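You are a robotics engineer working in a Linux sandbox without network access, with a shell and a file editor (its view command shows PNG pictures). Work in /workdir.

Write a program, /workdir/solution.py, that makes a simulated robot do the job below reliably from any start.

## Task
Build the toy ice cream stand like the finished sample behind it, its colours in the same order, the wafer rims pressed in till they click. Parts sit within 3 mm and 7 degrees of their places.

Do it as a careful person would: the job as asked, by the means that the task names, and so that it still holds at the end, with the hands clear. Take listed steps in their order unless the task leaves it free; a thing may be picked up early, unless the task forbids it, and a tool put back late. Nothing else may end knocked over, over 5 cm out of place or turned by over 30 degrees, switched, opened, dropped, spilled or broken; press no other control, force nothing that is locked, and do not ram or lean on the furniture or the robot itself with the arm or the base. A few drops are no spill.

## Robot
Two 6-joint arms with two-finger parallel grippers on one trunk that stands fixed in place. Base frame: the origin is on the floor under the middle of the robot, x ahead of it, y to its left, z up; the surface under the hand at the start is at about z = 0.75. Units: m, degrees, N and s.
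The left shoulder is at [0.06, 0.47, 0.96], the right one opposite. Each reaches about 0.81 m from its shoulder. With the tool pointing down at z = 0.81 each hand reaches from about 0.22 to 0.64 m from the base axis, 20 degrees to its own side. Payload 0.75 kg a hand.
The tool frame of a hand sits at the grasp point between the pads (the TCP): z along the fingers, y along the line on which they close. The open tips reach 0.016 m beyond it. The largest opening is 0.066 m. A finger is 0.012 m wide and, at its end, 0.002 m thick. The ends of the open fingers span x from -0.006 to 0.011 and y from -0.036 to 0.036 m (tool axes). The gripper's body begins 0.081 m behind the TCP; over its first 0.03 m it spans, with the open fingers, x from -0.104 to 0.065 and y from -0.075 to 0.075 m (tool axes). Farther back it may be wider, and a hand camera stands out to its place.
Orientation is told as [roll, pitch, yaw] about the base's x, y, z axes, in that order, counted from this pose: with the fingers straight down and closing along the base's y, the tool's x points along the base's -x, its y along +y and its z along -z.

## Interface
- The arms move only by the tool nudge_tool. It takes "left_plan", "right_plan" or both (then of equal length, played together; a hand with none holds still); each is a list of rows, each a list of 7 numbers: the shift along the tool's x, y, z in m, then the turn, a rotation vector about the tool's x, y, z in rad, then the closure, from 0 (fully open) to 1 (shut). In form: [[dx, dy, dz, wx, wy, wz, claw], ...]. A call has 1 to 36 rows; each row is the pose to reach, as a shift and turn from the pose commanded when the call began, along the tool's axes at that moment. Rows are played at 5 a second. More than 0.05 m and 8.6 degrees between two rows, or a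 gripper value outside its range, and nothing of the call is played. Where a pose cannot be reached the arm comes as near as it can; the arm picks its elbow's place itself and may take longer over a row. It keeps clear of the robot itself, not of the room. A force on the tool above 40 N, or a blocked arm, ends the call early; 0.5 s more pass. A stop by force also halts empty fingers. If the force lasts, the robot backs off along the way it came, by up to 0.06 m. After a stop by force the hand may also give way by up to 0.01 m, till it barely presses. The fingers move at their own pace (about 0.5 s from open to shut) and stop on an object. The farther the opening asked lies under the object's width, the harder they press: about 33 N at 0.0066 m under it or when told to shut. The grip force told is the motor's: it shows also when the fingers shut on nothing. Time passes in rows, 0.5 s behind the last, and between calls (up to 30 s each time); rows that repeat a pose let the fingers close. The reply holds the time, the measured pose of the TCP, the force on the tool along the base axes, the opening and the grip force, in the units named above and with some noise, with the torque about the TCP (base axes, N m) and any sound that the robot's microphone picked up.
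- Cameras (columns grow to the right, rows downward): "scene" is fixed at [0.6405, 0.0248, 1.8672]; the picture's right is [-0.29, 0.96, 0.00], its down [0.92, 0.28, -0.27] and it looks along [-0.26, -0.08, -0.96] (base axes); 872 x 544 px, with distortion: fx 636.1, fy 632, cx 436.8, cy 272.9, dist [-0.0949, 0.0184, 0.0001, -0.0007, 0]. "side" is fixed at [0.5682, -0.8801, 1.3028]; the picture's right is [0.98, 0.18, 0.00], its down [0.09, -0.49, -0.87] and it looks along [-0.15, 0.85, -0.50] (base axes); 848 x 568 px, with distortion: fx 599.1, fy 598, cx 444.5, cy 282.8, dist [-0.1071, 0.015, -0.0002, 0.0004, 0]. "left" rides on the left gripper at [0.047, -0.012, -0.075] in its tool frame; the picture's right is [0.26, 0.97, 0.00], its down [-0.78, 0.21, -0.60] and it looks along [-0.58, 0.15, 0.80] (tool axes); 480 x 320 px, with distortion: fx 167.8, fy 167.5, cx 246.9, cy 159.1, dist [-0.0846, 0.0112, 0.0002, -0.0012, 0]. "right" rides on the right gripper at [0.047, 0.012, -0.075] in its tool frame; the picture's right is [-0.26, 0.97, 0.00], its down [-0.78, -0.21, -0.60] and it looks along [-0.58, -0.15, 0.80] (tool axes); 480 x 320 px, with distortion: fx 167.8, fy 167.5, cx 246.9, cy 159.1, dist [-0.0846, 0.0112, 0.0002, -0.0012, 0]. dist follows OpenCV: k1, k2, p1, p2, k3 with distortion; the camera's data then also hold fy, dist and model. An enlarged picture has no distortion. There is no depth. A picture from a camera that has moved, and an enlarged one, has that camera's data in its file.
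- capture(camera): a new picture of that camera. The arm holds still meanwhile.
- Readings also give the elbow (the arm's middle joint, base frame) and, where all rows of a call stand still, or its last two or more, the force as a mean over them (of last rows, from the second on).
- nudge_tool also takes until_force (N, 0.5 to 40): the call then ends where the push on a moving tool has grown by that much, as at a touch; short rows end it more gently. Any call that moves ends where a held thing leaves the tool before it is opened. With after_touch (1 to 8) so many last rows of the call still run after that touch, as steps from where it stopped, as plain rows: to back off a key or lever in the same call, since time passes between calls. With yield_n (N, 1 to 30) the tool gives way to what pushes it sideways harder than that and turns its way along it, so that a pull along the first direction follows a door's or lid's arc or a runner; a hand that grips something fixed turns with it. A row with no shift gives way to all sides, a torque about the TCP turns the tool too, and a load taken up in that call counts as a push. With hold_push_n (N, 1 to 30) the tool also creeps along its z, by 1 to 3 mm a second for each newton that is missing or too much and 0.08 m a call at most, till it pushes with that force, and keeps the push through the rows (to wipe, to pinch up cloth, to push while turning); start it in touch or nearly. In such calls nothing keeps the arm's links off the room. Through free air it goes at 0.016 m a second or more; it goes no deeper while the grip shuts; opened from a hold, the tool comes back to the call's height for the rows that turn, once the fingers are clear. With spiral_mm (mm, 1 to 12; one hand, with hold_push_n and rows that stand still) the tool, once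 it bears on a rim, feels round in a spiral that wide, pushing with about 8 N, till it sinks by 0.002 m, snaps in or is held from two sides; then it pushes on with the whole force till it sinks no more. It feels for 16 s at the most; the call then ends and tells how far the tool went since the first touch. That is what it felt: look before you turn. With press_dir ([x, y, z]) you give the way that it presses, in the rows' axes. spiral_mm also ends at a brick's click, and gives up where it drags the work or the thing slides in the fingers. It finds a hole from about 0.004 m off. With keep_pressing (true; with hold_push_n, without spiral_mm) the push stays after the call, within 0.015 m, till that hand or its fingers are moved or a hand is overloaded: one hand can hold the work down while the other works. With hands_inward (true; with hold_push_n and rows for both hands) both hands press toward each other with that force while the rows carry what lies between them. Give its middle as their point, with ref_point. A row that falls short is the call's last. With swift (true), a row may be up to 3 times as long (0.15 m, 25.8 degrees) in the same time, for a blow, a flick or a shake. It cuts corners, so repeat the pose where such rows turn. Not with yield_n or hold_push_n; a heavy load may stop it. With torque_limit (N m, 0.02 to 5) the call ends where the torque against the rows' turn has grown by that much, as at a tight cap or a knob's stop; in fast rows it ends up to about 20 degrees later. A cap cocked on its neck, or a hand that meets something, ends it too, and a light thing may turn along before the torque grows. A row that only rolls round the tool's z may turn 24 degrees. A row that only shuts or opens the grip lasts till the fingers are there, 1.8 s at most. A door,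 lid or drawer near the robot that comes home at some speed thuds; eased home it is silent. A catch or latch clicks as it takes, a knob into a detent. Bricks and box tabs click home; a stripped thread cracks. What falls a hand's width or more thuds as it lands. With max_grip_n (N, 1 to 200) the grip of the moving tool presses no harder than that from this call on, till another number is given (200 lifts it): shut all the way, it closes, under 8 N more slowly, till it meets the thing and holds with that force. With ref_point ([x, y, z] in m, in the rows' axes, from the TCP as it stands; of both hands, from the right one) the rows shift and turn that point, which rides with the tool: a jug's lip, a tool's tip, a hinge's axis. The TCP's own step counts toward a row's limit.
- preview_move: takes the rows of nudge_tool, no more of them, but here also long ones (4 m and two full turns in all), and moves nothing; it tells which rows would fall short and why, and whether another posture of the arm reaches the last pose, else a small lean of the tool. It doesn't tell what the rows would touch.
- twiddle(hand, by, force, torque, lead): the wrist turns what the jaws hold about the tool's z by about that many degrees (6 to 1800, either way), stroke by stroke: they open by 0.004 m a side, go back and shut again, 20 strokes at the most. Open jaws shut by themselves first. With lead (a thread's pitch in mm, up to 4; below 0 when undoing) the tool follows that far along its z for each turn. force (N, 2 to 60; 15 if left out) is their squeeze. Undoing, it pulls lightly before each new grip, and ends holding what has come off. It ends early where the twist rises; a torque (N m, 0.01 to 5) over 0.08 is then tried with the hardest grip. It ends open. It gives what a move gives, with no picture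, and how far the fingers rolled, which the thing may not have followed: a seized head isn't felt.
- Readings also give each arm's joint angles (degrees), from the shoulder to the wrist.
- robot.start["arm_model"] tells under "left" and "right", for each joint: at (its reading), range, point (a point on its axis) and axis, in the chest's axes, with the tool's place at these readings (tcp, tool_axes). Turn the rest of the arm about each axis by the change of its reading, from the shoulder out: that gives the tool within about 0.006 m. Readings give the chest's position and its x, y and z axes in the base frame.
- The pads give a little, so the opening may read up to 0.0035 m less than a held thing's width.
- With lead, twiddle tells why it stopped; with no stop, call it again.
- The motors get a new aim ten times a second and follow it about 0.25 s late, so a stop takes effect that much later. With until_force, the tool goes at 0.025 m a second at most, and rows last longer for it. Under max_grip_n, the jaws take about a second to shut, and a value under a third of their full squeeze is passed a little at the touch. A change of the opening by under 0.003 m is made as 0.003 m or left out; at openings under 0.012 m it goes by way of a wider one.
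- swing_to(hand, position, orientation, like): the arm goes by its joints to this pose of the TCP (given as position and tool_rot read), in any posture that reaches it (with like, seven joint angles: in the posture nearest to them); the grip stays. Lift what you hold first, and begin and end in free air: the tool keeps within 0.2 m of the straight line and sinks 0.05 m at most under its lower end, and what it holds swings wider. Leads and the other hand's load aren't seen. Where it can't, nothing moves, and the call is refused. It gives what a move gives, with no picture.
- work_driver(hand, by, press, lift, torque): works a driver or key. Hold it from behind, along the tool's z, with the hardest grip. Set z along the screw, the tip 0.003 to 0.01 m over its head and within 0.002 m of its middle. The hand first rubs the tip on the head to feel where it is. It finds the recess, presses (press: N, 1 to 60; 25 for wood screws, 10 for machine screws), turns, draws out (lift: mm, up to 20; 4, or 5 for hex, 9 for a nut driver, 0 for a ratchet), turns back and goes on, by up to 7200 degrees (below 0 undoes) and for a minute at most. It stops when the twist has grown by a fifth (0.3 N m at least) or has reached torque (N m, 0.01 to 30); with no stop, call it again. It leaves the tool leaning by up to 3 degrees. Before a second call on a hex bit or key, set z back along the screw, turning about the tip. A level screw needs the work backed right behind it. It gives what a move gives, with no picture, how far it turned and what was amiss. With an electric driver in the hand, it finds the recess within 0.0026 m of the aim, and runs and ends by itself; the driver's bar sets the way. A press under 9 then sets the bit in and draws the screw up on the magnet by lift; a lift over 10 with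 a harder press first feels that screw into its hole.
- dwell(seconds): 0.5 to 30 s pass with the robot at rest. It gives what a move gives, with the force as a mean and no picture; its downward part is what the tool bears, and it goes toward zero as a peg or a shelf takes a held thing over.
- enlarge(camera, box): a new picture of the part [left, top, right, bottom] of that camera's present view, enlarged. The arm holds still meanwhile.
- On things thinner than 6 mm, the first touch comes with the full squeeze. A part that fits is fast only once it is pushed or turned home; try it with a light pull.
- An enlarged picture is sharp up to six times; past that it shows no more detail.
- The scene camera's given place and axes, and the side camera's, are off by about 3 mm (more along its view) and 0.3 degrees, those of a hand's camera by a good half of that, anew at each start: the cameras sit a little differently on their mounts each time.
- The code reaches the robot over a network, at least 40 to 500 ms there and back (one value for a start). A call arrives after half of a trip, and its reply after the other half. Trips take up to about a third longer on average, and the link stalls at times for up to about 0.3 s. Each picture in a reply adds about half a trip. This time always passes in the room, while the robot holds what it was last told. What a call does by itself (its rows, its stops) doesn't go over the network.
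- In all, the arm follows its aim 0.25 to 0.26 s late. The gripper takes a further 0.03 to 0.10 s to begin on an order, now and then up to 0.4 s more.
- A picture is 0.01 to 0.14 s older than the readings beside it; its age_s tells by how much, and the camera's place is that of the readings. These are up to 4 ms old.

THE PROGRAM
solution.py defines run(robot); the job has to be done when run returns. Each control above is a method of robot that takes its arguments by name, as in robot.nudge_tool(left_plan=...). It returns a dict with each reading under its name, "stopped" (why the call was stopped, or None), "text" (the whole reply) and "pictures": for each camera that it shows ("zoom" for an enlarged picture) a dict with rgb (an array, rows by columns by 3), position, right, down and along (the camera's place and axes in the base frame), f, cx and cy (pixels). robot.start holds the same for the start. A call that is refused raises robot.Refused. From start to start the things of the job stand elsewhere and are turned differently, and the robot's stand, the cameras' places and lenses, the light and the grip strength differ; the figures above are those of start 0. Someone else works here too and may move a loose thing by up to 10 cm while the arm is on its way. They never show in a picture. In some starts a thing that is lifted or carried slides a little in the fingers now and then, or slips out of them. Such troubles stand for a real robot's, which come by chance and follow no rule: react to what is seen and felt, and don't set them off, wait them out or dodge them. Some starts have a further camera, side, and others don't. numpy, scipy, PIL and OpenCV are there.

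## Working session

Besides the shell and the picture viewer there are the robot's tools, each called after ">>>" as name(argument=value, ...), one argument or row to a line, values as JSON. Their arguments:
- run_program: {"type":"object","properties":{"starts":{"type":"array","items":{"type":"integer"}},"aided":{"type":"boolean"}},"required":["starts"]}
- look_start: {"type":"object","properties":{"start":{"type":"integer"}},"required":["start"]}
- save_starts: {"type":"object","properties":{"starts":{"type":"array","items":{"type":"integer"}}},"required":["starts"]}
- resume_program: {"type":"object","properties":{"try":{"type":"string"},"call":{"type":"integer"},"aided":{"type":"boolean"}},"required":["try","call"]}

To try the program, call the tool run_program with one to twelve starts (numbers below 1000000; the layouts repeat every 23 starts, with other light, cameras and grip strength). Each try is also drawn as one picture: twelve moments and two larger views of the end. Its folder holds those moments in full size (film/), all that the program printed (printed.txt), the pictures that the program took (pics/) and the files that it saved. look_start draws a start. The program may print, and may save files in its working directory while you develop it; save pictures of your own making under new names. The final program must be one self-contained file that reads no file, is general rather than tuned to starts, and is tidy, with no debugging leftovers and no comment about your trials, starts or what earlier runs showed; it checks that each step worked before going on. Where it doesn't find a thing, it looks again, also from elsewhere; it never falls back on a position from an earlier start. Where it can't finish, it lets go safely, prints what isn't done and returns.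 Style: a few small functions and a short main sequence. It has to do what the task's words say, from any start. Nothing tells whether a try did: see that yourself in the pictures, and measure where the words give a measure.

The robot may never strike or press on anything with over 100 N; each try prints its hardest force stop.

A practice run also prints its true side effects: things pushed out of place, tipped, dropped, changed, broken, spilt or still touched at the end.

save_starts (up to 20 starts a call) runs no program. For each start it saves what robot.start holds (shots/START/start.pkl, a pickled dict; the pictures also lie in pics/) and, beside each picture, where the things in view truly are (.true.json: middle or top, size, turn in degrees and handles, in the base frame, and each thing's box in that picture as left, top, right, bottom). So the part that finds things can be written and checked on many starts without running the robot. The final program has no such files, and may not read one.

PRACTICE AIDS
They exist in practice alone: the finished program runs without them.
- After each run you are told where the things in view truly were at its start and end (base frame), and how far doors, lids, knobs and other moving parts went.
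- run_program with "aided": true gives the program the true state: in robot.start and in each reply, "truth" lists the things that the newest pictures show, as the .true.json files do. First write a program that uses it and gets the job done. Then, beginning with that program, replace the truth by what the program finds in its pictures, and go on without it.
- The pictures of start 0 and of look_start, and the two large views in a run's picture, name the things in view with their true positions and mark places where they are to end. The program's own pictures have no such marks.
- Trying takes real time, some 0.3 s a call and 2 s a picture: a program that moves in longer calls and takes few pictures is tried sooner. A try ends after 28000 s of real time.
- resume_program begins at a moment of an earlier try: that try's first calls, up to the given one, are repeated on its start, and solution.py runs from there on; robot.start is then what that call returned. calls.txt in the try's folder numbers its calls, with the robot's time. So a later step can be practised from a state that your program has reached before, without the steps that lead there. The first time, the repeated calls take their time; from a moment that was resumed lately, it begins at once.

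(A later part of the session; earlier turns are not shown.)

```bash
cd /workdir && cat src/p2_pictures.py src/p4_finding.py
```

```text
# ---------------------------------------------------------------- pictures

# log(red/green), log(blue/green) and log brightness against the table's; spread of the brightness below and above
PALETTE = {
    'table': (0, 0, 0, .6, .15), 'shade': (-.03, .1, -1.2, .7, .5), 'mat': (-.24, .03, -.1, .5, .3),
    'white': (-.05, .1, .25, .12, .3), 'teal': (-.8, .17, -.5, .6, .4), 'red': (.95, -.03, -.85, .6, .4),
    'brown': (.42, -.15, -1.1, 1., .25), 'tan': (.15, -.27, -.18, .3, .25), 'wood': (.2, -.19, -.55, .6, .17),
    'pink': (.46, .3, -.15, .6, .3), 'green': (-.45, -.24, -.25, .45, .3), 'purple': (.24, .73, -.45, .6, .4),
    'toy': (-.66, -.52, -.8, .6, .3), 'yellow': (.08, -1.1, -.5, .6, .4),
    'pale red': (.45, .07, -.5, .3, .2), 'pale brown': (.24, 0, -.9, .5, .25),
}
BACKGROUND = ('table', 'shade', 'mat')


def kindred(colour):
    return {'tan': ('tan', 'wood'), 'wood': ('tan', 'wood'), 'red': ('red', 'pale red'), 'brown': ('brown', 'pale brown'),
            'any': FLAVOURS}.get(colour, (colour,))


def colour_shares(rgb, table):
    """For each pixel, how likely it is to be of each colour of the palette."""
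    rel = np.log(rgb + 3) - np.log(table + 3).astype(np.float32)
    u, v, bright = rel[..., 0] - rel[..., 1], rel[..., 2] - rel[..., 1], rel.mean(-1)
    grain = .035 + 1.2 / (rgb.mean(-1) + 8)
    odds = {}
    for name, (cu, cv, level, below, above) in PALETTE.items():
        size = float(np.hypot(cu, cv))
        a, b = (cu / size, cv / size) if size else (1, 0)
        along, across = grain + .2 * size, grain + .07 * size
        far = (((u - cu) * a + (v - cv) * b) / along) ** 2 + (((v - cv) * a - (u - cu) * b) / across) ** 2
        far += ((bright - level) / np.where(bright < level, np.float32(below), np.float32(above))) ** 2
        odds[name] = (1 + far / 8) ** -5.5 / (along * across * (below + above))
    total = sum(odds.values())
    return {name: share / total for name, share in odds.items()}


class View:
    """A picture.  T is its camera's pose, q the joint angles of a hand camera's arm, blind what the fingers hide."""

    def __init__(self, picture, camera=None):
        self.rgb = picture['rgb'].astype(np.float32)
        self.size = np.array(self.rgb.shape[1::-1])
        U, _, Vt = np.linalg.svd(np.c_[picture['right'], picture['down'], picture['along']])
        self.T = pose(U @ Vt, picture['position'])
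        self.focal = np.array([picture['f'], picture.get('fy', picture['f'])])
        self.centre = np.array([picture['cx'], picture['cy']])
        self.dist = np.array(picture.get('dist', np.zeros(5)), float)
        self.camera, self.q = camera, None
        self.table, self.blind, self.memory = camera and camera.table, np.zeros(self.rgb.shape[:2], np.uint8), {}

    @property
    def eye(self):
        return self.T[:3, 3]

    def project(self, points):
        Q = (points - self.eye) @ self.T[:3, :3]
        depth = np.maximum(Q[..., 2], 1e-3)
        x, y = np.clip(Q[..., 0] / depth, -3, 3), np.clip(Q[..., 1] / depth, -3, 3)
        r = x * x + y * y
        k1, k2, p1, p2, _ = self.dist
        k = 1 + k1 * r + k2 * r * r
        bent = np.stack([x * k + 2 * p1 * x * y + p2 * (r + 2 * x * x), y * k + p1 * (r + 2 * y * y) + 2 * p2 * x * y], -1)
        return bent * self.focal + self.centre

    def ground(self, pixels, z):
        """The points at height z that these pixels show."""
        flat = (np.reshape(pixels, (-1, 1, 2)) - self.centre) / self.focal
        flat = cv2.undistortPoints(flat, np.eye(3), self.dist)[:, 0]
        rays = np.c_[flat, np.ones(len(flat))] @ self.T[:3, :3].T
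        return self.eye + rays * ((z - self.eye[2]) / rays[:, 2])[:, None]

    def shows(self, pixels, margin=3):
        inside = ((pixels > margin) & (pixels < self.size - 1 - margin)).all(-1)
        return inside & (self.lookup(self.blind, pixels) == 0)

    def lookup(self, image, pixels):
        index = np.clip(np.round(pixels), 0, self.size - 1).astype(int)
        return image[index[..., 1], index[..., 0]]

    def scale(self, point):
        """Pixels to the metre at this point."""
        return self.focal[0] / norm(point - self.eye)

    def share(self, *colours):
        """How likely each pixel is to be of one of these colours."""
        if 'shares' not in self.memory:
            self.memory['shares'] = colour_shares(cv2.GaussianBlur(self.rgb, (0, 0), .7), self.table)
        if colours not in self.memory:
            self.memory[colours] = sum(self.memory['shares'][colour] for colour in colours)
        return self.memory[colours]

    def around(self, pixel, factor, size):
        """A smaller view, scaled by factor, with this pixel in its middle."""
        part = copy.copy(self)
        part.size = np.array(size)
        offset = part.size // 2 - pixel * factor
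        part.focal, part.centre = self.focal * factor, self.centre * factor + offset
        part.blind = np.zeros(part.size[::-1], np.uint8)
        return part

    def lit(self, things):
        """Takes the colour of the bare table top as the measure of all colours, if enough of it shows."""
        grid = np.stack(np.meshgrid(np.arange(.26, .7, .012), np.arange(-.42, .42, .012), [TABLE]), -1).reshape(-1, 3)
        pixels = self.project(grid)
        colours = self.lookup(self.rgb, pixels[self.shows(pixels) & ~hidden(grid, self.eye, things, .01)])
        if self.table is not None:
            colours = colours[np.ptp(np.log((colours + 3) / self.table), axis=1) < .25]
        if len(colours) < 150:
            colours = self.rgb[self.blind == 0] if self.table is None else np.array([self.table])
        self.table = self.camera.table = np.median(colours[colours[:, 1] >= np.percentile(colours[:, 1], 35)], 0)
        return self

    def paint(self, solids, T, mask=None):
        """The mask of what these solids cover."""
        mask = np.zeros_like(self.blind) if mask is None else mask
        for solid in solids:
            points = apply(T, np.linspace(solid.edges[:, 0], solid.edges[:, 1], 4).reshape(-1, 3))
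            points = points[(points - self.eye) @ self.T[:3, 2] > .005]
            if len(points):
                cv2.fillConvexPoly(mask, cv2.convexHull(np.round(self.project(points) * 4).astype(np.int32)), 1, shift=2)
        return mask


def hidden(points, eye, things, grow=0.0):
    """Which of the points lie behind one of the things."""
    out = np.zeros(len(points), bool)
    for thing in things:
        back = inv(thing.T)
        P = apply(back, points)
        rays = apply(back, eye) - P
        length, rays = norm(rays), unit(rays)
        for solid in thing.shape.solids:
            nearest = P + rays * np.clip(((solid.middle - P) * rays).sum(1), 0, length)[:, None]
            i = np.flatnonzero(norm(nearest - solid.middle) < solid.radius + grow)
            if len(i):
                slope = rays[i] @ solid.normals.T
                t = (solid.offsets + grow - P[i] @ solid.normals.T) / np.where(np.abs(slope) < 1e-9, 1e-9, slope)
                out[i] |= np.where(slope < 0, t, 0).max(1) < np.minimum(np.where(slope >= 0, t, 9).min(1), length[i])
    return out


class Outline:
    """The edge points of a thing that a view should show: each with its pixel, its outward normal
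    in the picture, and whether it borders on the background (else it is a crease)."""

    def __init__(self, thing, view, others=()):
        shape, R = thing.shape, thing.T[:3, :3]
        sight = unit(apply(inv(thing.T), view.eye) - shape.points)
        facing = (sight[:, None] * shape.faces).sum(2)
        turning = facing.prod(1) < 0
        end_on = np.abs((sight * shape.along).sum(1)) > .985
        i = np.flatnonzero((turning | (shape.sharp & (facing.min(1) > .2)) | (thing.kind == 'base')) & ~end_on)
        i = i[view.shows(view.project(apply(thing.T, shape.points[i])))]
        points = apply(thing.T, shape.points[i])
        seen = ~hidden(points, view.eye, [thing], -.2 * MM) & ~hidden(points, view.eye, others, .7 * MM)
        i, self.points = i[seen], points[seen]
        self.pixels = view.project(self.points)
        along = view.project(self.points + shape.along[i] @ R.T * 1e-4) - self.pixels
        self.length = np.clip(norm(along) / 1e-4 / view.scale(self.points), 0, 1)
        outward = view.project(self.points + shape.faces[i].sum(1) @ R.T * 1e-4) - self.pixels
        normals = unit(along)[:, ::-1] * [1, -1]
        self.normals = normals * np.where((outward * normals).sum(1) < 0, -1, 1)[:, None]
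        beyond = self.points + unit(self.points - view.eye) * .15
        before_itself = hidden(beyond + unit(shape.faces[i].sum(1) @ R.T) * 2 * MM, view.eye, [thing])
        self.border = turning[i] & ~before_itself
        self.colours = kindred(thing.colour) + kindred('brown') * (thing.colour == 'red')
        if thing.kind == 'base':
            self.border[:] = True

    def measure(self, view, reach):
        """How far along each normal the edge truly lies, and how clearly it shows (0 to 1)."""
        steps = np.arange(-reach - 2.5, reach + 2.6, .5)
        sideways = self.normals[:, ::-1] * [1, -1]
        lines = (self.pixels[:, None] + steps[:, None] * self.normals[:, None]).astype(np.float32)

        def read(image, side=0):
            return cv2.remap(image, lines + side * sideways[:, None].astype(np.float32), None, cv2.INTER_LINEAR,
                             borderMode=cv2.BORDER_REPLICATE)

        profile = sum(read(view.rgb, side) for side in (-1, 0, 1)) / 3
        slope = norm(profile[:, 5:-2] - profile[:, 2:-5])
        own = read(view.share(*self.colours))
        inner, outer = np.maximum(own[:, :-7], own[:, 1:-6]), np.minimum(own[:, 7:], own[:, 6:-1])
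        fitting = np.where(self.border[:, None], inner * (1 - .85 * outer), .5 * np.maximum(inner, outer) * (reach < 4))
        places = (steps[3:-4] + steps[4:-3]) / 2
        left, mid, right = slope[:, :-2], slope[:, 1:-1], slope[:, 2:]
        clear = (mid >= np.maximum(left, right)) * (fitting[:, 1:-1] * mid ** 2 / (mid ** 2 + 12 ** 2))
        best = (clear * np.exp(-.5 * (places[1:-1] / (reach + 1)) ** 2) * mid ** .3).argmax(1)
        left, mid, right, clear = (a[np.arange(len(a)), best] for a in (left, mid, right, clear))
        return places[1:-1][best] + .25 * (left - right) / np.minimum(left - 2 * mid + right, -1e-6) * (clear > 0), clear


def edge_rows(thing, view, others, reach, motions):
    """One row for each edge point: how far the motions (each of size TINY) shift it in the picture, how far
    it is off, its weight, and whether it is on the border and shows clearly."""
    line = Outline(thing, view, [t for t in others if t is not thing])
    if not len(line.points):
        return np.zeros((0, len(motions) + 4))
    slopes = ((view.project(apply(motions, line.points)) - line.pixels) * line.normals).sum(2).T / TINY
    offsets, clear = line.measure(view, reach)
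    density = np.clip(view.scale(line.points) * line.length * MM, .05, 1)
    return np.c_[slopes, offsets, clear * density, line.border, clear > .15]


def best_step(rows, reach, spread, so_far):
    """The step that fits most of the rows, and which of them it fits."""
    J, offsets, weights = rows[:, :-4], rows[:, -4], rows[:, -3]
    x, prior = np.zeros(len(spread)), np.diag(1 / np.square(spread))
    for width in (reach, reach * .6, reach * .4, reach * .4):
        w = weights / (1 + ((offsets - J @ x) / width) ** 2) ** 2 / (.5 + .15 * reach) ** 2
        x = np.linalg.solve(J.T @ (J * w[:, None]) + prior, J.T @ (w * offsets) - prior @ so_far)
    return x, (np.abs(offsets - J @ x) < 1.2) & (rows[:, -1] > 0)


def align(things, views, frame, spread, others=(), reaches=(6, 4, 3, 2, 1.5), start=np.eye(4)):
    """The motion that lays the things' edges on those in the views; spread says how far it is expected to go,
    along and about the frame's axes.  Also returned: the share of their border that was found in place."""
    motion, jolts = start, frame @ twist(np.eye(6) * TINY) @ inv(frame)
    for reach in reaches:
        moved = [t.at(motion @ t.T) for t in things]
        rows = np.vstack([edge_rows(thing, view, moved + list(others), reach, jolts) for view in views for thing in moved])
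        x, found = best_step(rows, reach, spread, untwist(inv(frame) @ motion @ frame))
        motion = frame @ twist(x) @ inv(frame) @ motion
    return motion, (found * rows[:, -2]).sum() / max(rows[:, -2].sum(), 15)


def border_found(things, view, others):
    """How many points of the things' border the view shows in place, and how many it should."""
    rows = np.vstack([edge_rows(thing, view, things + list(others), 1.5, np.eye(4)[None]) for thing in things])
    return ((np.abs(rows[:, -4]) < 1.2) * rows[:, -2] * rows[:, -1]).sum(), max(rows[:, -2].sum(), 15)


def edges_found(thing, views, others):
    """The share of a thing's border and creases that the views show in place."""
    rows = np.vstack([edge_rows(thing, view, others, 1.5, np.eye(4)[None]) for view in views])
    weights = .5 + .5 * rows[:, -2]
    return ((np.abs(rows[:, -4]) < 1.2) * rows[:, -1] * weights).sum() / max(weights.sum(), 15)


def rough_align(things, view, frame, spread, others=(), rounds=4, tries=600):
    """A first guess for align where the things may be far off: the motion, among many drawn from
    the spread, that puts their colours inside their outlines and other colours outside."""
    best, width = np.zeros(6), np.array(spread, float)
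    for _ in range(rounds):
        moved = [t.at(frame @ twist(best) @ inv(frame) @ t.T) for t in things]
        draws = best + np.vstack([np.zeros(6), CHANCE.normal(size=(tries, 6)) * width])
        motions = frame @ twist(draws) @ inv(frame @ twist(best))
        score = -.3 * np.square(draws / spread).sum(1)
        for thing in moved:
            line = Outline(thing, view, [t for t in moved if t is not thing] + list(others))
            i = np.flatnonzero(line.border)
            i = i[::len(i) // 50 + 1]
            if len(i):
                blur = np.clip(norm(width[:3]) * view.scale(thing.middle) * .15 + norm(width[3:]) * 12, 1, 5)
                own = cv2.GaussianBlur(view.share(*line.colours), (0, 0), blur)
                pixels, step = view.project(apply(motions, line.points[i])), line.normals[i] * (1 + blur)
                gain = view.lookup(own, pixels - step) - view.lookup(own, pixels + step)
                score += (gain * view.shows(pixels)).sum(1)
        elite = draws[np.argsort(-score)[:12]]
        best, width = elite[0], np.maximum(elite.std(0) * .6, width * .4)
    return frame @ twist(best) @ inv(frame)


# ---------------------------------------------------------------- finding things

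class Camera:
    """The overhead camera.  errors holds what its given pose is off by."""

    SPREAD = np.r_[.003, .003, .006, [.3 * DEG] * 3]

    def __init__(self, robot):
        self.robot, self.errors, self.table = robot, np.zeros(6), None
        self.mount = View(robot.start['pictures']['scene']).T

    def camera_at(self, _, errors):
        return self.mount @ twist(errors)

    def view(self, picture):
        view = View(picture, self)
        view.T = self.camera_at(None, self.errors)
        return view

    def look(self, things):
        return self.view(self.robot.capture(camera='scene')['pictures']['scene']).lit(things)

    def zoom(self, whole, point, radius):
        """An enlarged view of what lies this near to the point, or of as much of it as shows."""
        size = whole.size
        half = np.clip(radius * whole.scale(point) / size[1], 1 / 12, .45) * size
        middle = np.clip(whole.project(point), half, size - half)
        box = np.round(np.r_[middle - half, middle + half]).astype(int).tolist()
        return self.view(self.robot.enlarge(camera='scene', box=box)['pictures']['zoom'])


def resting(kind, R, spot, floor=TABLE):
    """The pose of a part that is turned by R, with its middle over the spot, on the floor."""
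    shape = SHAPES[kind]
    return pose(R, np.r_[spot[:2] - (R @ shape.middle)[:2], floor - (shape.corners @ R[2]).min()])


# How a thing may lie: its tilt, its turns about its own axis, the step and end of its headings, how likely it is.
FLATS = ('base', 'deck', 'rack', 'board', 'plinth')
LYING = {
    **dict.fromkeys(FLATS, [(0, [0], 3, 180, 1)]),
    'pillar': [(0, [0], 10, 60, 1), (90, [0], 10, 360, .95)],
    'cone': [(71.7, [0], 10, 360, 1), (180, [0], 10, 60, .95), (0, [0], 10, 60, .85),
             (50, [0, 30], 20, 360, .95), (90, [0, 30], 20, 360, .9)],
    'rim': [(0, [0], 6, 60, 1), (180, [0], 6, 60, .85), (90, [0], 15, 360, .85)],
    'scoop': [(0, [0], 5, 33, 1), (38, [0, 11, 22], 15, 360, .85), (108, [0, 11, 22], 15, 360, .75),
              (135, [0, 11, 22], 30, 360, .7), (165, [0, 11, 22], 45, 360, .7)],
}


def open_to_view(view, known):
    """The mask of the pixels that show the work table and no known thing."""
    top = box(140, 800, -700, 720, 750, 751)
    mask = view.paint([top, box(620, 800, -300, 400, 750, 960)], np.eye(4)) & (1 - view.blind)
    for thing in known:
        if thing.kind not in FLATS:
            mask &= 1 - view.paint(thing.shape.solids, thing.T)
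    return mask


def unexplained(view, colour, known):
    """How much each pixel shows of this colour, apart from the known things that have it too."""
    key = colour, *(thing.T.tobytes() for thing in known)
    if key in view.memory:
        return view.memory[key]
    mask = open_to_view(view, known)
    for thing in known:
        if set(kindred(thing.colour)) & set(kindred(colour)) or thing.kind == 'plinth':
            mask &= 1 - cv2.dilate(view.paint(thing.shape.solids, thing.T), np.ones((5, 5)))
    return view.memory.setdefault(key, view.share(*kindred(colour)) * mask)


def slide(view, guesses, known, cells=36):
    """Slides each guess (a list of things) to where its colours fit the view best; best guess first."""
    first = guesses[0]
    middle = np.mean([t.middle for t in first], 0)
    radius = max(norm(t.middle - middle) + t.shape.radius for t in first)
    factor = min(1, cells / radius / view.scale(middle))
    canvas = view.around(view.project(middle), factor, [int(2.6 * cells) | 1] * 2)
    against = view.share(*BACKGROUND) * (1 - view.blind)
    evidence = {c: cv2.resize(unexplained(view, c, known) - against, None, fx=factor, fy=factor, interpolation=cv2.INTER_AREA)
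                for c in {t.colour for t in first}}
    found = []
    for things in guesses:
        covered, score = canvas.blind.copy(), 0
        for thing in sorted(things, key=lambda t: -t.middle[2] - .02 * (t.kind == 'cone')):
            mask = canvas.paint(thing.shape.solids, thing.T) & (1 - covered)
            covered |= mask
            score = score + cv2.filter2D(evidence[thing.colour], -1, mask.astype(np.float32), borderType=cv2.BORDER_CONSTANT)
        _, best, _, pixel = cv2.minMaxLoc(score)
        to = view.ground((np.array(pixel) + .5) / factor - .5, middle[2])[0]
        found.append((best, [t.at(shift(*(to - middle)) @ t.T) for t in things]))
    return [things for _, things in sorted(found, key=lambda f: -f[0])]


def spread(sideways, upward, tilt, heading):
    """How far a pose may be off, in mm and degrees."""
    return np.array([sideways, sideways, upward, tilt, tilt, heading]) * MM_AND_DEG


def fitted(things, views, how_far, others, reaches=(8, 6, 4, 3, 2, 1.5), axes=np.eye(3)):
    """The things laid on their edges in the views, and the share of their border that was found."""
    motion, share = align(things, views, pose(axes, things[0].middle), how_far, others, reaches)
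    return [t.at(motion @ t.T) for t in things], share


def tracked(things, views, near, far, others, axes=np.eye(3)):
    """The things fitted near where they were, unless the first view shows them much better farther off.
    Also returned: the share of their border that this view shows in place, and whether they are far off."""
    found, _ = fitted(things, views, near, others, (4, 3, 2, 1.5), axes)
    hits, total = border_found(found, views[0], others)
    if hits < .8 * total:
        jump = rough_align(things, views[0], pose(axes, things[0].middle), far, others)
        again, _ = fitted([t.at(jump @ t.T) for t in things], views, (near + far) / 2, others, (4, 3, 2, 1.5), axes)
        more, of = border_found(again, views[0], others)
        if more > 1.25 * hits + 3:
            return again, more / of, True
    return found, hits / total, False


def overlap(thing, view, known):
    """How well the thing covers the patch of its colour, from 0 to 1."""
    own, mask = unexplained(view, thing.colour, known), view.paint(thing.shape.solids, thing.T)
    for hole in thing.shape.holes * (thing.kind == 'deck'):
        cv2.fillConvexPoly(mask, np.round(view.project(apply(thing.T, hole))).astype(np.int32), 0)
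    near = cv2.dilate(mask, np.ones((int(.016 * view.scale(thing.middle)) | 1,) * 2))
    return (own * mask).sum() / ((own * near).sum() + (view.share(*BACKGROUND) * (1 - view.blind) * mask).sum() + 1)


def holes_seen(thing, view):
    """The share of the edges of its holes that the view shows in place."""
    line = Outline(thing, view)
    offsets, clear = line.measure(view, 2)
    x, y, z = np.abs(apply(inv(thing.T), line.points)).T
    inner = (x < 95 * MM) & (y < 22 * MM) & (z > thing.shape.corners[:, 2].max() - 1 * MM)
    return ((clear > .1) & (np.abs(offsets) < 1.5) & inner).sum() / max(inner.sum(), 15)


def grounded(thing, eye, known):
    """The thing, moved along the line of sight till it lies on the table, on a known flat thing or in a holder."""
    def at_level(z):
        return thing.at(pose(p=(thing.middle - eye) * (z - lowest) / (thing.middle - eye)[2]) @ thing.T)

    lowest = apply(thing.T, thing.shape.corners)[:, 2].min()
    for floor in sorted(known, key=lambda t: -t.middle[2]):
        for seat in seats(floor, thing.kind):
            if at_level(seat[2, 3]).sits_at(seat, 9 * MM, 3 * MM):
                return at_level(seat[2, 3])
        top = apply(floor.T, floor.shape.corners)[:, 2].max()
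        under = np.r_[at_level(top).middle[:2], top - 2 * MM]
        if floor.kind in FLATS and thing.kind not in FLATS and floor.shape.distance(apply(inv(floor.T), under)) < 0:
            return at_level(top)
    return at_level(TABLE)


def identify(view, kinds, colour, spot, known, more_views=()):
    """The thing of one of these kinds that fits best near the spot, and how well it does.
    More views help to tell how a cone or a scoop lies."""
    trials = []
    for kind in kinds:
        for tilt, rolls, step, end, odds in LYING[kind]:
            guesses = [[Thing(kind, resting(kind, rz(heading * DEG) @ rx(tilt * DEG) @ rz(roll * DEG), spot), colour)]
                       for roll in rolls for heading in range(0, end, step)]
            how_far = spread(6, 10, 12, 10) if kind == 'cone' else spread(4, 1.5, .05 if not tilt else 8 if kind == 'scoop' else 2, 10)
            guesses = [guess for guess, in slide(view, guesses, known)[:3 if kind in ('cone', 'scoop') else 1]]
            raised = [grounded(guess, view.eye, known) for guess in guesses]
            for guess in guesses + [high for high, low in zip(raised, guesses) if high.T[2, 3] > low.T[2, 3] + .02]:
                (thing,), share = fitted([guess], [view], how_far, known)
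                score = odds * share * overlap(thing, view, known)
                trials.append((max(score, holes_seen(thing, view)) if kind == 'rack' else score, thing, how_far))
    trials.sort(key=lambda trial: -trial[0])
    (score, best, _), views = trials[0], [view, *more_views]
    if more_views and best.kind == 'cone':
        again = [fitted([thing], views, how_far, known, (5, 4, 3, 2, 1.5)) for _, thing, how_far in trials[:8]]
        best = max(again, key=lambda trial: trial[1])[0][0]
    elif more_views and best.kind == 'scoop':
        again = [fitted([thing], views, how_far, known, (5, 3, 2, 1.5))[0][0] for _, thing, how_far in trials]
        best = max(again, key=lambda thing: edges_found(thing, views, known))
    return best if best.kind == 'cone' else grounded(best, view.eye, known), score


def search(view, kinds, colour, known, more_views=()):
    """One more thing of this colour in the view, or None."""
    radius = SHAPES[kinds[0]].radius
    patches = unexplained(view, colour, known).copy()
    for _ in range(4):
        blur = max(1, .45 * radius * view.scale(view.ground(view.centre, TABLE)[0]))
        _, strength, _, pixel = cv2.minMaxLoc(cv2.GaussianBlur(patches, (0, 0), blur))
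        if strength < .06:
            break
        spot = view.ground(np.array(pixel, float), TABLE + .02)[0]
        thing, score = identify(view.camera.zoom(view, spot, radius * 1.25 + .03), kinds, colour, spot, known, more_views)
        if score > .3:
            return thing
        cv2.circle(patches, pixel, int(2 * blur), 0, -1)
    return None


def find_body(view, things, known, swing):
    """Finds things that stand together: where they are given, or anywhere, turned by up to swing degrees."""
    def refined(things):
        things, _ = fitted(things, [view], spread(8, .1, .01, 3), known, (4, 3, 2))
        middle = np.mean([t.middle for t in things], 0)
        return fitted(things, [view.camera.zoom(view, middle, .2)], spread(3, .1, .01, 1), known, (4, 3, 2, 1.5))

    moved = things
    for headings in (np.linspace(-swing, swing, swing // 5 + 1), range(-8, 9, 2)):
        turns = twist(np.outer(headings, spread(0, 0, 0, 1)), moved[0].middle)
        moved = slide(view, [[t.at(motion @ t.T) for t in moved] for motion in turns], known)[0]
    return max(refined(things), refined(moved), key=lambda found: found[1])
```

```bash
cd /workdir && cat src/p7_world.py
```

```text
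# ---------------------------------------------------------------- the state of the work

STAGES = (('pillar', (-1, 1)), ('deck', (0,)), ('cone', (-1, 0, 1)), ('rim', (-1, 0, 1)), ('scoop', (-1, 0, 1)))
INVENTORY = ([('base', 'white'), ('deck', 'teal'), ('rack', 'wood'), ('board', 'wood')] + [('scoop', f) for f in FLAVOURS]
             + [('pillar', 'red')] * 2 + [('cone', 'brown')] * 3 + [('rim', 'tan')] * 3)


def bearers(kind, slot):
    """The parts that this one rests on."""
    return {'pillar': [], 'deck': [('pillar', -1), ('pillar', 1)], 'cone': [('deck', 0)], 'rim': [('cone', slot)], 'scoop': [('rim', slot)]}[kind]


class World:
    """What is known: the sample, the base with the parts built on it, the loose things, and other clutter."""

    def __init__(self, robot):
        self.camera, self.arms = Camera(robot), [Arm(robot, name) for name in SIDES]
        self.sample, self.base, self.built, self.loose = [], None, {}, []
        self.flavours, self.clutter, self.view = {}, np.zeros((0, 3)), None
        self.clicked, self.presses, self.label_read = set(), {-1: 0, 0: 0, 1: 0}, False

    @property
    def stand(self):
        return [self.base, *self.built.values()] if self.base else []

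    @property
    def top(self):
        """The parts of the stand that show best where it is."""
        return [t for t in self.stand if t.kind not in ('base', 'pillar')] or self.stand

    def things(self, *without):
        return [t for t in self.sample + self.stand + self.loose if t not in without]

    def room(self, *without, extra=()):
        return Room(self.things(*without) + list(extra), self.clutter, self.sample[0].T[0, 3] + .08)

    def bodies(self):
        return [body for body in (self.sample, self.stand, *([t] for t in self.loose)) if body]

    def place(self, kind, slot):
        return Place(self.base, self.base.T @ place_of(kind, slot))

    def slots_for(self, thing):
        return [slot for slot in dict(STAGES)[thing.kind] if (thing.kind, slot) not in self.built
                and (thing.kind != 'scoop' or thing.colour == self.flavours[slot])]

    def open_places(self):
        """Stage by stage: the kind of part, and the slots that lack one and are ready for it."""
        ready = {kind: [slot for slot in slots if (kind, slot) not in self.built and all(key in self.built for key in bearers(kind, slot))]
                 for kind, slots in STAGES}
        return [(kind, slots) for kind, slots in ready.items() if slots and self.base]

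    def to_press(self):
        return [slot for kind, slot in self.built if kind == 'rim' and slot not in self.clicked and self.presses[slot] < 3]

    def undone(self):
        places = [f'{kind} {slot + 2}' for kind, slots in STAGES for slot in slots if (kind, slot) not in self.built]
        return places + [f'click of rim {slot + 2}' for slot in (-1, 0, 1) if slot not in self.clicked]

    def close_up(self, thing):
        return self.camera.zoom(self.view, thing.middle, thing.shape.radius + .03)

    def seen_from_above(self, guess, close_up, others):
        """The part as the overhead camera shows it near the guess, or None."""
        (found,), share = fitted([guess], [close_up], spread(3, 1, 2, 3), others, (12, 8, 5, 3, 2, 1.5))
        return found if share > (.35 if guess.kind in ('pillar', 'scoop') else .5) else None

    def take_on(self, thing, close_up=None):
        """Counts a loose part as part of the stand if it sits in a place that is meant for it."""
        for slot in self.slots_for(thing):
            T = self.place(thing.kind, slot).T
            placed = thing if thing.kind == 'scoop' else thing.at(T)
            if (thing.sits_at(T, 8 * MM if thing.kind == 'cone' else 4 * MM, 6 * MM if thing.kind == 'rim' else 4 * MM)
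                    and self.seen_from_above(placed, close_up or self.close_up(placed), self.things(thing))):
                self.loose.remove(thing)
                self.built[thing.kind, slot] = placed
        return thing not in self.loose

    def missing(self):
        left = list(INVENTORY)
        for thing in self.stand + self.loose + [arm.load for arm in self.arms if arm.load]:
            left.remove((thing.kind, thing.colour))
        return left

    def travel(self, arm, goal):
        for leg in clear_way(arm, goal, self.room()):
            arm.follow(leg)

    @staticmethod
    def parked(arm):
        return np.abs(arm.q - PARK * arm.mirror(arm.side)).max() < 5 * DEG

    def park(self, arm):
        if not self.parked(arm):
            self.travel(arm, PARK * arm.mirror(arm.side))

    def look_around(self):
        """Pictures of the table from both hands' cameras."""
        views = []
        for arm in self.arms:
            arm.grip(OPENING)
            for q in LOOKOUTS * arm.mirror(arm.side):
                arm.follow(joint_line(arm.q, q))
                views.append(arm.look(self.things()))
            arm.follow(joint_line(arm.q, PARK * arm.mirror(arm.side)))
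        return views

    def find_missing(self, view, more_views=()):
        for kind, colour in self.missing():
            kinds = [k for k, c in dict.fromkeys(self.missing()) if c == colour]
            thing = search(view, kinds, colour, self.things(), more_views)
            if thing and thing.kind == 'base':
                self.base = thing.at(thing.T @ pose(rz(np.pi * (thing.T[:3, 0] @ self.sample[0].T[:3, 0] < 0))))
            elif thing:
                self.loose.append(thing)

    def begin(self):
        """Finds everything, calibrates the cameras and arms on it, and reads the sample's colours."""
        for arm in self.arms:
            arm.follow(joint_line(arm.q, PARK * arm.mirror(arm.side)))
        view = self.camera.look([])
        self.sample, _ = find_body(view, sample_things(pose(rz(-90 * DEG), (.72, 0, TABLE))), [], 20)
        self.find_missing(view)
        zooms = [self.camera.zoom(view, np.array([x, y, TABLE]), .2) for x in (.33, .62) for y in (-.3, .3)]
        views = self.look_around()
        for arm in self.arms:
            first_errors(arm, [v for v in views if v.camera is arm], self.things())
        adjust([self.camera, *self.arms], views + zooms, self.bodies())
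        self.read_flavours(views + zooms)
        self.loose = [t for t in self.loose if t.kind != 'cone' and tilt_of(t.T) < 10 * DEG]
        self.view = self.camera.look(self.things())
        self.find_all(views)

    def read_flavours(self, views):
        scoops, votes = [t for t in self.sample if t.kind == 'scoop'], np.zeros((3, 3))
        for view, (i, scoop) in itertools.product(views, enumerate(scoops)):
            pixel = view.project(scoop.middle)
            if view.shows(pixel) and not hidden(scoop.middle[None], view.eye, self.things(scoop))[0]:
                votes[i] += [view.lookup(view.share(flavour), pixel) for flavour in FLAVOURS]
        order = max(itertools.permutations(range(3)), key=lambda order: votes[range(3), order].sum())
        for slot, scoop, i in zip((-1, 0, 1), scoops, order):
            self.flavours[slot] = scoop.colour = FLAVOURS[i]

    def still_there(self, body):
        """Whether the overhead view shows these things where they are believed to be, as far as it shows them."""
        if not self.view.shows(self.view.project(body[0].middle), 15):
            return True
        moved, share = fitted(body, [self.view], spread(2, .1, .01, 2), self.things(*body), (2, 1.5))
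        return share > .4 and apart(body[0].T, moved[0].T)[0] < 3 * MM

    def colour_shows(self, thing, view):
        """How much of the part's outline the view shows filled with its colour, as far as other things leave it free."""
        points = apply(thing.T, thing.shape.skin)
        points = points[view.shows(view.project(points)) & ~hidden(points, view.eye, [thing], -1 * MM)]
        points = points[~hidden(points, view.eye, self.things(thing), 2 * MM)]
        pixels = view.project(points + .15 * (thing.middle - points))
        return view.lookup(view.share(*kindred(thing.colour)), pixels).mean() if len(points) > 15 else 1.0

    def check_built(self):
        """Forgets parts of the stand that are no longer in their places."""
        view = self.camera.zoom(self.view, self.base.middle + .06 * UP, .15)
        for key, thing in reversed(list(self.built.items())):
            if not any(key in bearers(*other) for other in self.built) and self.colour_shows(thing, view) < .3:
                print(f'A {thing.kind} has left its place.')
                del self.built[key]
                if thing.kind == 'rim':
                    self.clicked.discard(key[1])

    def find_stand(self):
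        found, share = find_body(self.view, self.top, self.things(*self.stand), 45)
        if share > .35:
            move_along(self.stand, found[0].T @ inv(self.top[0].T))

    def survey(self, look_around=False):
        """Checks with the overhead camera that all is where it was, and finds what is not.
        After a look round with the hands, all loose parts are found anew."""
        for arm in self.arms:
            self.park(arm)
        more_views = self.look_around() if look_around else []
        self.view = self.camera.look(self.things())
        self.loose = [t for t in self.loose if self.still_there([t]) and not (look_around and t.kind in GRIPS)]
        if self.base and not self.still_there(self.stand):
            self.find_stand()
        if self.built:
            self.check_built()
        self.find_all(more_views)

    def find_in_place(self):
        """Looks for missing parts where they belong."""
        for kind, slots in self.open_places():
            for slot in slots:
                guess = Thing(kind, self.place(kind, slot).T, self.flavours[slot] if kind == 'scoop' else None)
                if (kind, guess.colour) in self.missing() and (found := self.seen_from_above(guess, self.close_up(guess), self.things())):
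                    self.loose.append(found)

    def find_all(self, more_views):
        self.find_in_place()
        self.find_missing(self.view, more_views)
        for view in more_views:
            self.find_missing(view)
        self.find_clutter()

    def find_clutter(self):
        """Points on whatever else lies on the table."""
        grid = np.stack(np.meshgrid(np.arange(.2, .8, .008), np.arange(-.75, .75, .008), [TABLE + .025]), -1).reshape(-1, 3)
        foreign = self.view.share('toy', 'yellow') > .7
        for thing in self.things():
            foreign &= cv2.dilate(self.view.paint(thing.shape.solids, thing.T), np.ones((9, 9))) == 0
        pixels = self.view.project(grid)
        found = grid[self.view.shows(pixels) & (self.view.lookup(cv2.erode(foreign.astype(np.uint8), np.ones((3, 3))), pixels) > 0)]
        self.clutter = np.vstack([found + UP * z for z in (-.015, 0, .02)])

    def finished(self, before=None):
        """The parts of the stand in the places that they will have, or those of them that come before this kind."""
        stages = itertools.takewhile(lambda stage: stage[0] != before, STAGES)
        return [Thing(kind, self.place(kind, slot).T, 'any') for kind, slots in stages for slot in slots]

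    def free_spots(self, thing, attitude, count=60):
        """Places on the table where the part can be put down in this attitude, with one heading or another."""
        turns = rz(np.arange(60, 121, 30) * DEG if thing.kind == 'deck' else np.arange(0, 360, 45) * DEG) @ attitude
        spots = np.stack(np.meshgrid(np.arange(.29, .63, .04), self.sample[0].T[1, 3] + np.arange(-.4, .41, .05)), -1).reshape(-1, 2)
        poses = np.array([resting(thing.kind, R, spot) for spot in spots for R in turns])
        free = self.room(thing, extra=self.finished()).clearance(thing.shape.solids, poses)
        poses = poses[free >= np.clip(np.sort(free)[-30], .005, .024)]
        return [Place(None, T) for T in CHANCE.permutation(poses)[:count]]

    def stations(self, thing):
        """Free places where a part can be put down on its way: in its holder or on the table.  One that lies
        oddly may also be put down as it is, or so far turned that it settles the usual way."""
        kind, tilt, usual = thing.kind, tilt_of(thing.T) / DEG, LYING[thing.kind][0][0]
        places = [Place(holder, T) for holder in self.loose for T in seats(holder, kind)]
        places = [p for p in places if all(norm(t.middle - thing.at(p.T).middle) > .05 for t in self.things(p.support))]
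        spots, halfway = self.free_spots(thing, rx(usual * DEG)), np.clip(tilt, *SETTLES.get(kind, (0, 0)))
        if abs(halfway - usual) > 8:
            turn_over = rx((halfway - usual) * DEG) @ rz(30 * DEG * (kind == 'rim'))
            places += [Place(None, resting(kind, p.T[:3, :3] @ turn_over, thing.at(p.T).middle, TABLE + 6 * MM), p) for p in spots]
        if kind == 'scoop' and tilt > 125:
            places += self.free_spots(thing, rx(SCOOP_ON_SIDE * DEG))
        return places + spots + (self.free_spots(thing, thing.T[:3, :3], 30) if abs(tilt - halfway) > 8 else [])
```

```bash
cd /workdir && cat src/p8_job.py
```

```text
# ---------------------------------------------------------------- picking and placing

ENTRY = {'pillar': 16 * MM, 'deck': 16 * MM, 'cone': 20 * MM, 'rim': 14 * MM, 'scoop': 18 * MM}
SOCKET_DEPTH, RIM_TOP, PRESS_GAP = 12 * MM, 17 * MM, 30


def refit(world, guide, views, near, riders=()):
    """Corrects the pose of things that stand together from these views, if the first of them shows them."""
    found, share, far_off = tracked(guide, views, near, 2 * near, world.things(*guide))
    if share < (.55 if far_off else .35):
        return False
    move_along({*guide, *riders}, found[0].T @ inv(guide[0].T))
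    return True


def refit_support(world, support, view):
    guide, riders = (world.top, world.stand) if support is world.base else ([support], [])
    return refit(world, guide, [view], spread(1.5, .1, .02, 1), riders)


def swung(arm, view, others):
    """The best fit for a held part that may have slid, or swung about the line between the pads."""
    frame, trials = arm.T @ shift(PAD_X, 0, TIP - 8 * MM), []
    how_far = np.array([4, .5, 4, 1, 8, 1] if arm.hold.usual else [8, 3, 8, 12, 10, 12]) * MM_AND_DEG
    for swing in frame @ pose(ry(np.arange(-90, 91, 15) * DEG)) @ inv(frame):
        part = arm.load.at(swing @ arm.T @ arm.taken)
        part.T = rough_align([part], view, frame, how_far, others, tries=300) @ part.T
        trials.append(part.at(align([part], [view], frame, how_far, others, (8, 6, 4, 3, 2, 1.5))[0] @ part.T))
    return max(trials, key=lambda part: edges_found(part, [view], others))


def in_hand(world, arm):
    """Checks that the part is still held, and corrects its pose in the tool's frame.  Returns the view past it."""
    if not arm.holding:
        raise Failed(f'the {arm.load.kind} is not in the fingers')
    view, others, kind = arm.look(world.things()), world.things(), arm.load.kind
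    wobble, pitch = 1 if arm.hold.usual else 4, 8 if kind == 'rim' else 2
    near, far = np.array([[1.5, .5, 1.5, wobble, pitch, wobble], [6, .5, 6, wobble, 12, wobble]]) * MM_AND_DEG
    (part,), share, slid = tracked([arm.load.at(arm.T @ arm.taken)], [view], near, far, others, arm.T[:3, :3])
    if share < .75 and kind != 'scoop':
        other = swung(arm, view, others)
        if edges_found(other, [view], others) > edges_found(part, [view], others) + .12:
            part, share, slid = other, edges_found(other, [view], others), True
    if share < (.25 if kind == 'scoop' else .4):
        raise Failed(f'the {kind} does not sit in the fingers as it should')
    arm.load.T = inv(arm.T) @ part.T
    if slid:
        arm.taken = arm.load.T
    view.blind |= cv2.dilate(view.paint(part.shape.solids, part.T), np.ones((5, 5)))
    return view


def check_attitude(world, scoop, views):
    """From above a scoop looks much the same whichever way up it lies; the hand's views tell."""
    others = world.things(scoop)
    other, _ = identify(Arm.zoom(views[0], scoop.middle, .05), ['scoop'], scoop.colour, scoop.middle, others, views[1:])
    if tilt_of(inv(scoop.T) @ other.T) > 10 * DEG and edges_found(other, views, others) > edges_found(scoop, views, others) + .08:
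        scoop.T = other.T
        raise Failed('the scoop lies otherwise than it seemed')


def pick(world, thing, arm, grip, T):
    """Takes the part with the tool at T, or as far from T as the part turns out to be from where it seemed."""
    G, views = inv(thing.T) @ T, [world.close_up(thing)]
    arm.grip(grip.opening * MM)
    world.travel(arm, arm.joints(T @ shift(z=-BACK_OFF)))
    for distance in (BACK_OFF, .024):
        arm.settle(thing.T @ G @ shift(z=-distance), 3 * MM)
        views.insert(0, arm.look(world.things()))
        if not refit(world, [thing], views, leeway(thing)):
            world.loose.remove(thing)
            raise Failed(f'the {thing.kind} is not where it was')
    if world.take_on(thing, views[-1]):
        return let_go(arm)
    if thing.kind == 'scoop':
        check_attitude(world, thing, views)
    arm.move(thing.T @ G @ shift(z=-3 * MM), .005)
    arm.settle(thing.T @ G, 1.5 * MM, tries=5)
    for force in (7, grip.force):
        arm.grip(0, force)
    if not max(grip.width - (14 if thing.kind == 'cone' else 7) * MM, 5 * MM) < arm.gap < grip.width + 5 * MM:
        arm.grip(grip.opening * MM)
        raise Failed(f'the fingers did not get the {thing.kind}')
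    world.loose.remove(thing)
    off = untwist(inv(arm.T) @ thing.T @ G) * [1, 0, 1, 0, 1, 0]
    arm.taken, arm.hold = twist(off) @ inv(G), grip
    arm.load = thing.at(arm.taken)
    arm.move(above(arm.T, LIFT[thing.kind]), .006)
    in_hand(world, arm)


def bring(world, arm, places):
    """Carries the held part to above the best of the places.  Returns that place, or None if it reaches none."""
    place = best_release(arm, places, world.room())
    if place:
        hover = above(place.T, LIFT[arm.load.kind]) @ inv(arm.load.T)
        world.travel(arm, arm.joints(hover))
        arm.settle(hover, 3 * MM)
    return place


def sight(world, arm, support):
    """Looks at the held part and at what it is to go on; from aside, if the part itself hides that."""
    hover, view = arm.T, in_hand(world, arm)
    if support is None or refit_support(world, support, view):
        return
    world.travel(arm, arm.joints(shift(-.07, 0, .02) @ hover))
    if not refit_support(world, support, in_hand(world, arm)):
        raise Failed(f'the {support.kind} is not where it was')
    world.travel(arm, arm.joints(hover))


def lower(arm, T):
    """Sets the held part down at T, with a light push."""
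    tool, foot = T @ inv(arm.load.T), arm.load.T[:3, 3]
    arm.line_up(above(tool, ENTRY[arm.load.kind]), foot)
    arm.slide(above(tool, -1 * MM), -1.5 * UP, foot)


def step_in(arm, T, attempt):
    """Works the held pillar into its socket: tilted, its low side first, along the line in which the arm is stiff."""
    def tool(side, ahead, up, tilt):
        edge = above(T, SOCKET_DEPTH + up * MM) @ side @ shift(y=(12 + ahead) * MM)
        return edge @ pose(rx(-tilt * DEG)) @ shift(y=-12 * MM) @ inv(side) @ inv(arm.load.T)

    outward, foot = unit((T[:3, 3] - arm.shoulder) * [1, 1, 0]), arm.load.T[:3, 3]
    sides = sorted(sides_of('pillar'), key=lambda side: -abs((T @ side)[:3, 1] @ outward + .05))
    reach = [arm.joints(np.array([tool(side, -5, 8, 12), tool(side, 1.5, -3, 12)])) for side in sides]
    sides = [side for side, q in zip(sides, reach) if in_range(q).all() and q[:, 2].min() > 38 * DEG][:2]
    if not sides:
        return lower(arm, T)
    side = sides[attempt % len(sides)]
    arm.line_up(tool(side, -5, 4, 12), foot)
    for ahead, up, tilt, push in ((-5, -2.5, 12, 1.5), (1.5, -3, 12, 1.5), (.5, -6, 4, 3)):
        arm.slide(tool(side, ahead, up, tilt), -push * UP, foot)
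    if arm.carried.T[2, 3] < T[2, 3] + SOCKET_DEPTH - 1 * MM:
        arm.slide(tool(side, 0, -13, 0), -3 * UP, foot)


def seat(world, arm, place):
    """Brings the held part into the place and checks that it sits there."""
    kind, support = arm.load.kind, place.support
    for attempt in range(4):
        turned = bring(world, arm, [place])
        if not turned:
            raise Failed(f'the {kind} cannot be put in its place the way it is held')
        before = arm.load.T
        sight(world, arm, support)
        if apart(before, arm.load.T)[1] > 8 * DEG:
            continue
        if support is world.base and kind == 'pillar':
            step_in(arm, turned.T, attempt)
        else:
            lower(arm, turned.T)
        view = in_hand(world, arm)
        if support:
            refit_support(world, support, view)
        if arm.carried.sits_at(turned.T, 7 * MM if support else .02, 6 * MM if support and kind != 'cone' else .012):
            return
        arm.slide(above(arm.T, 1 * MM))
        arm.move(above(arm.T, LIFT[kind]), .006)
    raise Failed(f'the {kind} does not go in')


def let_go(arm):
    """Opens the fingers and draws the hand back."""
    if arm.strain.any():
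        arm.slide(arm.T)
    if arm.load:
        arm.grip(arm.hold.opening * MM)
    arm.load = None
    way = arm.joints(between(arm.T, arm.T @ shift(z=-BACK_OFF), .008))
    arm.follow(way[in_range(way)])


def put(world, arm, place):
    """Sets the held part in the place, draws the hand back and looks where the part has come to rest."""
    seat(world, arm, place)
    thing = arm.carried
    let_go(arm)
    world.loose.append(thing)
    view = arm.look(world.things())
    world.park(arm)
    close_up = world.close_up(thing)
    seen = refit(world, [thing], [view, close_up], spread(2, 2, 3, 3))
    if place.support is world.base:
        refit_support(world, world.base, view)
        if not (seen and world.take_on(thing, close_up)):
            raise Failed(f'the {thing.kind} does not sit in its place')


def fingertips_on(world, rim):
    """The best way to put the fingertips on a rim: the arm, its tool's pose, and the point of it that touches."""
    room, options = world.room(rim), []
    for arm, lean in itertools.product(world.arms, np.arange(-50, 51, 10) * DEG):
        tip = np.array([PAD_X - np.sign(lean) * 8 * MM, 0, TIP])
        tools = above(rim.T, RIM_TOP) @ sides_of('scoop') @ pose(ry(lean) @ DOWN) @ shift(*-tip)
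        cost, best = cheapest(arm, tools, 'rim', PRESS_GAP, room)
        options += [(cost + norm(arm.T[:3, 3] - rim.middle) * 3, arm, tools[best], tip)] if cost < np.inf else []
    if not options:
        raise Failed('no hand reaches the rim to press it')
    return min(options, key=lambda option: option[0])[1:]


def press_home(world, slot):
    """Presses a rim into its cone with the fingertips till it clicks."""
    rim = world.built['rim', slot]
    arm, T, tip = fingertips_on(world, rim)
    G, heard = inv(rim.T) @ T, ''
    arm.grip(PRESS_GAP * MM)
    world.travel(arm, arm.joints(above(T, LIFT['rim'])))
    if not refit_support(world, world.base, arm.look(world.things())):
        raise Failed('the stand is not where it was')
    T = rim.T @ G
    arm.line_up(above(T, 7 * MM), tip)
    for force in (3, 10, 15, 20, 25, 30, 0):
        if not heard or not force:
            arm.slide(T, -force * UP, tip)
            heard += ''.join(word for word in ('snap', 'click') if word in str(arm.reply.get('heard')))
    arm.move(above(T, LIFT['rim']), .006)
    world.presses[slot] += 1
    if not heard:
        raise Failed('the rim did not click')
    world.clicked.add(slot)


def read_label(world):
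    """The sample's label faces the robot.  A base that shows its blank side instead gets the colours the other way round."""
    def marks():
        across, up = np.meshgrid(np.arange(-50, 51, 2), np.arange(4, 13, 2))
        return apply(world.base.T, np.stack([across.ravel(), np.full(across.size, -46), up.ravel()], 1) * MM), across.ravel()

    (points, across), room, options = marks(), world.room(), []
    for arm, heading, lean, distance in itertools.product(world.arms, range(50, 131, 20), (0, 15, 30), (.16, .2)):
        tool = world.base.T @ pose(rz(heading * DEG) @ ry(-lean * DEG) @ DOWN, (0, -46 * MM, 8 * MM)) @ shift(*-apply(arm.mount, distance * UP))
        if not hidden(points, apply(tool, arm.mount[:3, 3]), world.things(world.base), 2 * MM).any():
            options.append((cheapest(arm, tool[None], 'rim', 66, room)[0] + abs(heading - 90) / 10 - lean / 10 + 30 * distance, arm, tool))
    cost, arm, tool = min(options, key=lambda option: option[0], default=(np.inf, None, None))
    if cost < np.inf:
        arm.grip(OPENING)
        world.travel(arm, arm.joints(tool))
        view = arm.look(world.things())
        if not refit_support(world, world.base, view):
            raise Failed('the stand is not where it was')
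        red, green, _ = view.lookup(view.rgb, view.project(marks()[0])).T
        tint = np.log(green / red)
        if tint[np.abs(across) < 15].mean() - np.median(tint[np.abs(across) > 28]) < .06:
            world.flavours = {slot: world.flavours[-slot] for slot in world.flavours}
    world.label_read = True


def free_hand(world, arm):
    """After a mishap: sets down on the table what the hand still holds, and draws the hand back."""
    if arm.holding:
        arm.slide(above(arm.T, 1 * MM))
        thing = arm.carried
        for attitude in (rx(LYING[thing.kind][0][0] * DEG), thing.T[:3, :3]):
            place = bring(world, arm, world.free_spots(thing, attitude))
            if place:
                lower(arm, place.T)
                break
    if arm.load or not world.parked(arm):
        let_go(arm)


# ---------------------------------------------------------------- the job

def lies_over(thing, other):
    """Whether the other would meet the thing if it were lifted."""
    lifted = above(other.T, np.array([.006, .02, .035]))
    return thing.middle[2] > other.middle[2] and Room([thing]).clearance(other.shape.solids, lifted).min() < -2 * MM


def walled_in(world, thing):
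    """Whether the stand will be in the way when the part's turn comes."""
    stand = world.finished(before=thing.kind)
    if Room(stand).clearance(thing.shape.solids, above(thing.T, np.array([0, .02, .035]))).min() < 6 * MM:
        return True
    room = Room(world.sample + [world.base] + stand)
    return norm(thing.middle - world.base.middle) < .25 and easiest_pick(world.arms, thing, room) > 14


def routes(world, thing, slots, doubt, direct=True):
    """The cheapest route for the part to each of the slots.  Stations and improvised grips are only tried as need be."""
    def plan(stations=(), grips=()):
        found = [route(world.arms, thing, [world.place(thing.kind, slot)], stations, room, doubt, direct, grips) for slot in slots]
        return found, [cost for cost, _ in found]

    room = world.room(thing)
    found, costs = plan()
    if max(costs) > 2.5 * MOVE_COST:
        stations = world.stations(thing)
        found, costs = plan(stations)
        if min(costs) > 3 * MOVE_COST and (min(costs) == np.inf or easiest_pick(world.arms, thing, room) > 6):
            found, costs = plan(stations, [grip for arm in world.arms for grip in improvised(arm, thing, room)])
    return found


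def set_aside(world, thing, doubt):
    """The move that takes a part to a station from which it can go on well."""
    return min(routes(world, thing, world.slots_for(thing), doubt, direct=False), key=lambda found: found[0])[1]


def build_on(world, parts, slots, doubt):
    """The hardest move of the best way to share these parts out among the slots."""
    found = {}
    for thing in parts:
        own = [slot for slot in slots if slot in world.slots_for(thing)]
        found.update(zip(itertools.product([thing], own), routes(world, thing, own, doubt)) if own else ())
    costs = np.array([[min(found.get((thing, slot), [np.inf])[0], 999) for slot in slots] for thing in parts])
    chosen = [found[parts[i], slots[j]] for i, j in zip(*linear_sum_assignment(costs)) if costs[i, j] < 999]
    return max(chosen, key=lambda r: r[0], default=(0, None))[1]


def moves(world, doubt):
    """Moves that would get on with the job, or None where there is no way; the most pressing first."""
    parts = [t for t in world.loose if t.kind in GRIPS]
    for kind, slots in world.open_places():
        due = [t for t in parts if t.kind == kind]
        for thing in parts:
            if thing not in due and (any(lies_over(thing, t) for t in due) or walled_in(world, thing)):
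                yield set_aside(world, thing, doubt)
        free = [t for t in due if not any(lies_over(other, t) for other in parts)]
        if free:
            yield build_on(world, free, slots, doubt)
            for thing in parts:
                if thing not in due and any(Room([t]).clearance(thing.shape.solids, thing.T[None]) < FAR for t in free):
                    yield set_aside(world, thing, doubt)


def sweeps(world):
    """For parts too far off for any grip: an arm, and the poses between which its fingertips push one toward the other arm."""
    for thing in world.loose:
        if thing.kind in GRIPS and min(norm(thing.middle - arm.shoulder) for arm in world.arms) > .74 and not set_aside(world, thing, 0):
            room = world.room(thing)
            for short, arm, lean, roll in itertools.product(np.arange(-5, 16, 5) * MM, world.arms, range(45, 61, 5), (0, np.pi)):
                x, y, _ = thing.middle - arm.shoulder
                tool = shift(*thing.middle) @ pose(rz(np.arctan2(y, x))) @ shift(-short, 0, 6 * MM) @ pose(ry(-lean * DEG) @ DOWN @ rz(roll))
                swings = np.array([thing.shape.radius + 5 * MM, -15 * MM]) * arm.side / np.hypot(x, y)
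                ends = twist(np.outer(swings, np.eye(6)[5]), arm.shoulder) @ tool @ shift(-PAD_X, 0, -TIP)
                if all(cheapest(arm, T[None], 'rim', 0, room)[0] < np.inf for T in ends):
                    yield arm, ends


def shove(world, arm, ends):
    start, end = ends
    arm.grip(0, 7)
    world.travel(arm, arm.joints(above(start, LIFT['rim'])))
    for T in (start, end, above(end, LIFT['rim'])):
        arm.move(T, .004)


def next_step(world, doubt):
    """Does the next thing that the job needs."""
    if world.to_press():
        press_home(world, world.to_press()[0])
    elif sweep := next(sweeps(world), None):
        shove(world, *sweep)
    elif 'scoop' in dict(world.open_places()) and not world.label_read:
        read_label(world)
    elif move := next(filter(None, moves(world, doubt)), None):
        thing, arm, grip, T, place = move
        pick(world, thing, arm, grip, T)
        if arm.load:
            put(world, arm, place)
    elif not any(world.take_on(thing) for thing in world.loose if thing.kind in GRIPS):
        raise Failed('no part that is needed is found within reach')


def clear_hands(world):
    for arm in world.arms:
        free_hand(world, arm)
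        world.park(arm)


def build(world):
    """Works step by step, with a look from above after each.  After setbacks the hands look round too,
    and there is more chance in the choice of a grip."""
    setbacks, doubt = 0, 0.0
    for _ in range(70):
        try:
            clear_hands(world)
            world.survey(look_around=setbacks in (2, 4, 6))
            if not world.undone():
                return
            next_step(world, doubt)
            setbacks, doubt = 0, doubt / 2
        except Failed as trouble:
            print('Trying again:', trouble)
            setbacks, doubt = setbacks + 1, doubt + 1
        if setbacks > 7:
            return


def run(robot):
    world = World(robot)
    for stage in (World.begin, build, clear_hands):
        try:
            stage(world)
        except Failed as trouble:
            print('Cut short:', trouble)
    print('Not done: ' + ', '.join(world.undone()) if world.undone() else 'The stand is built.')
```

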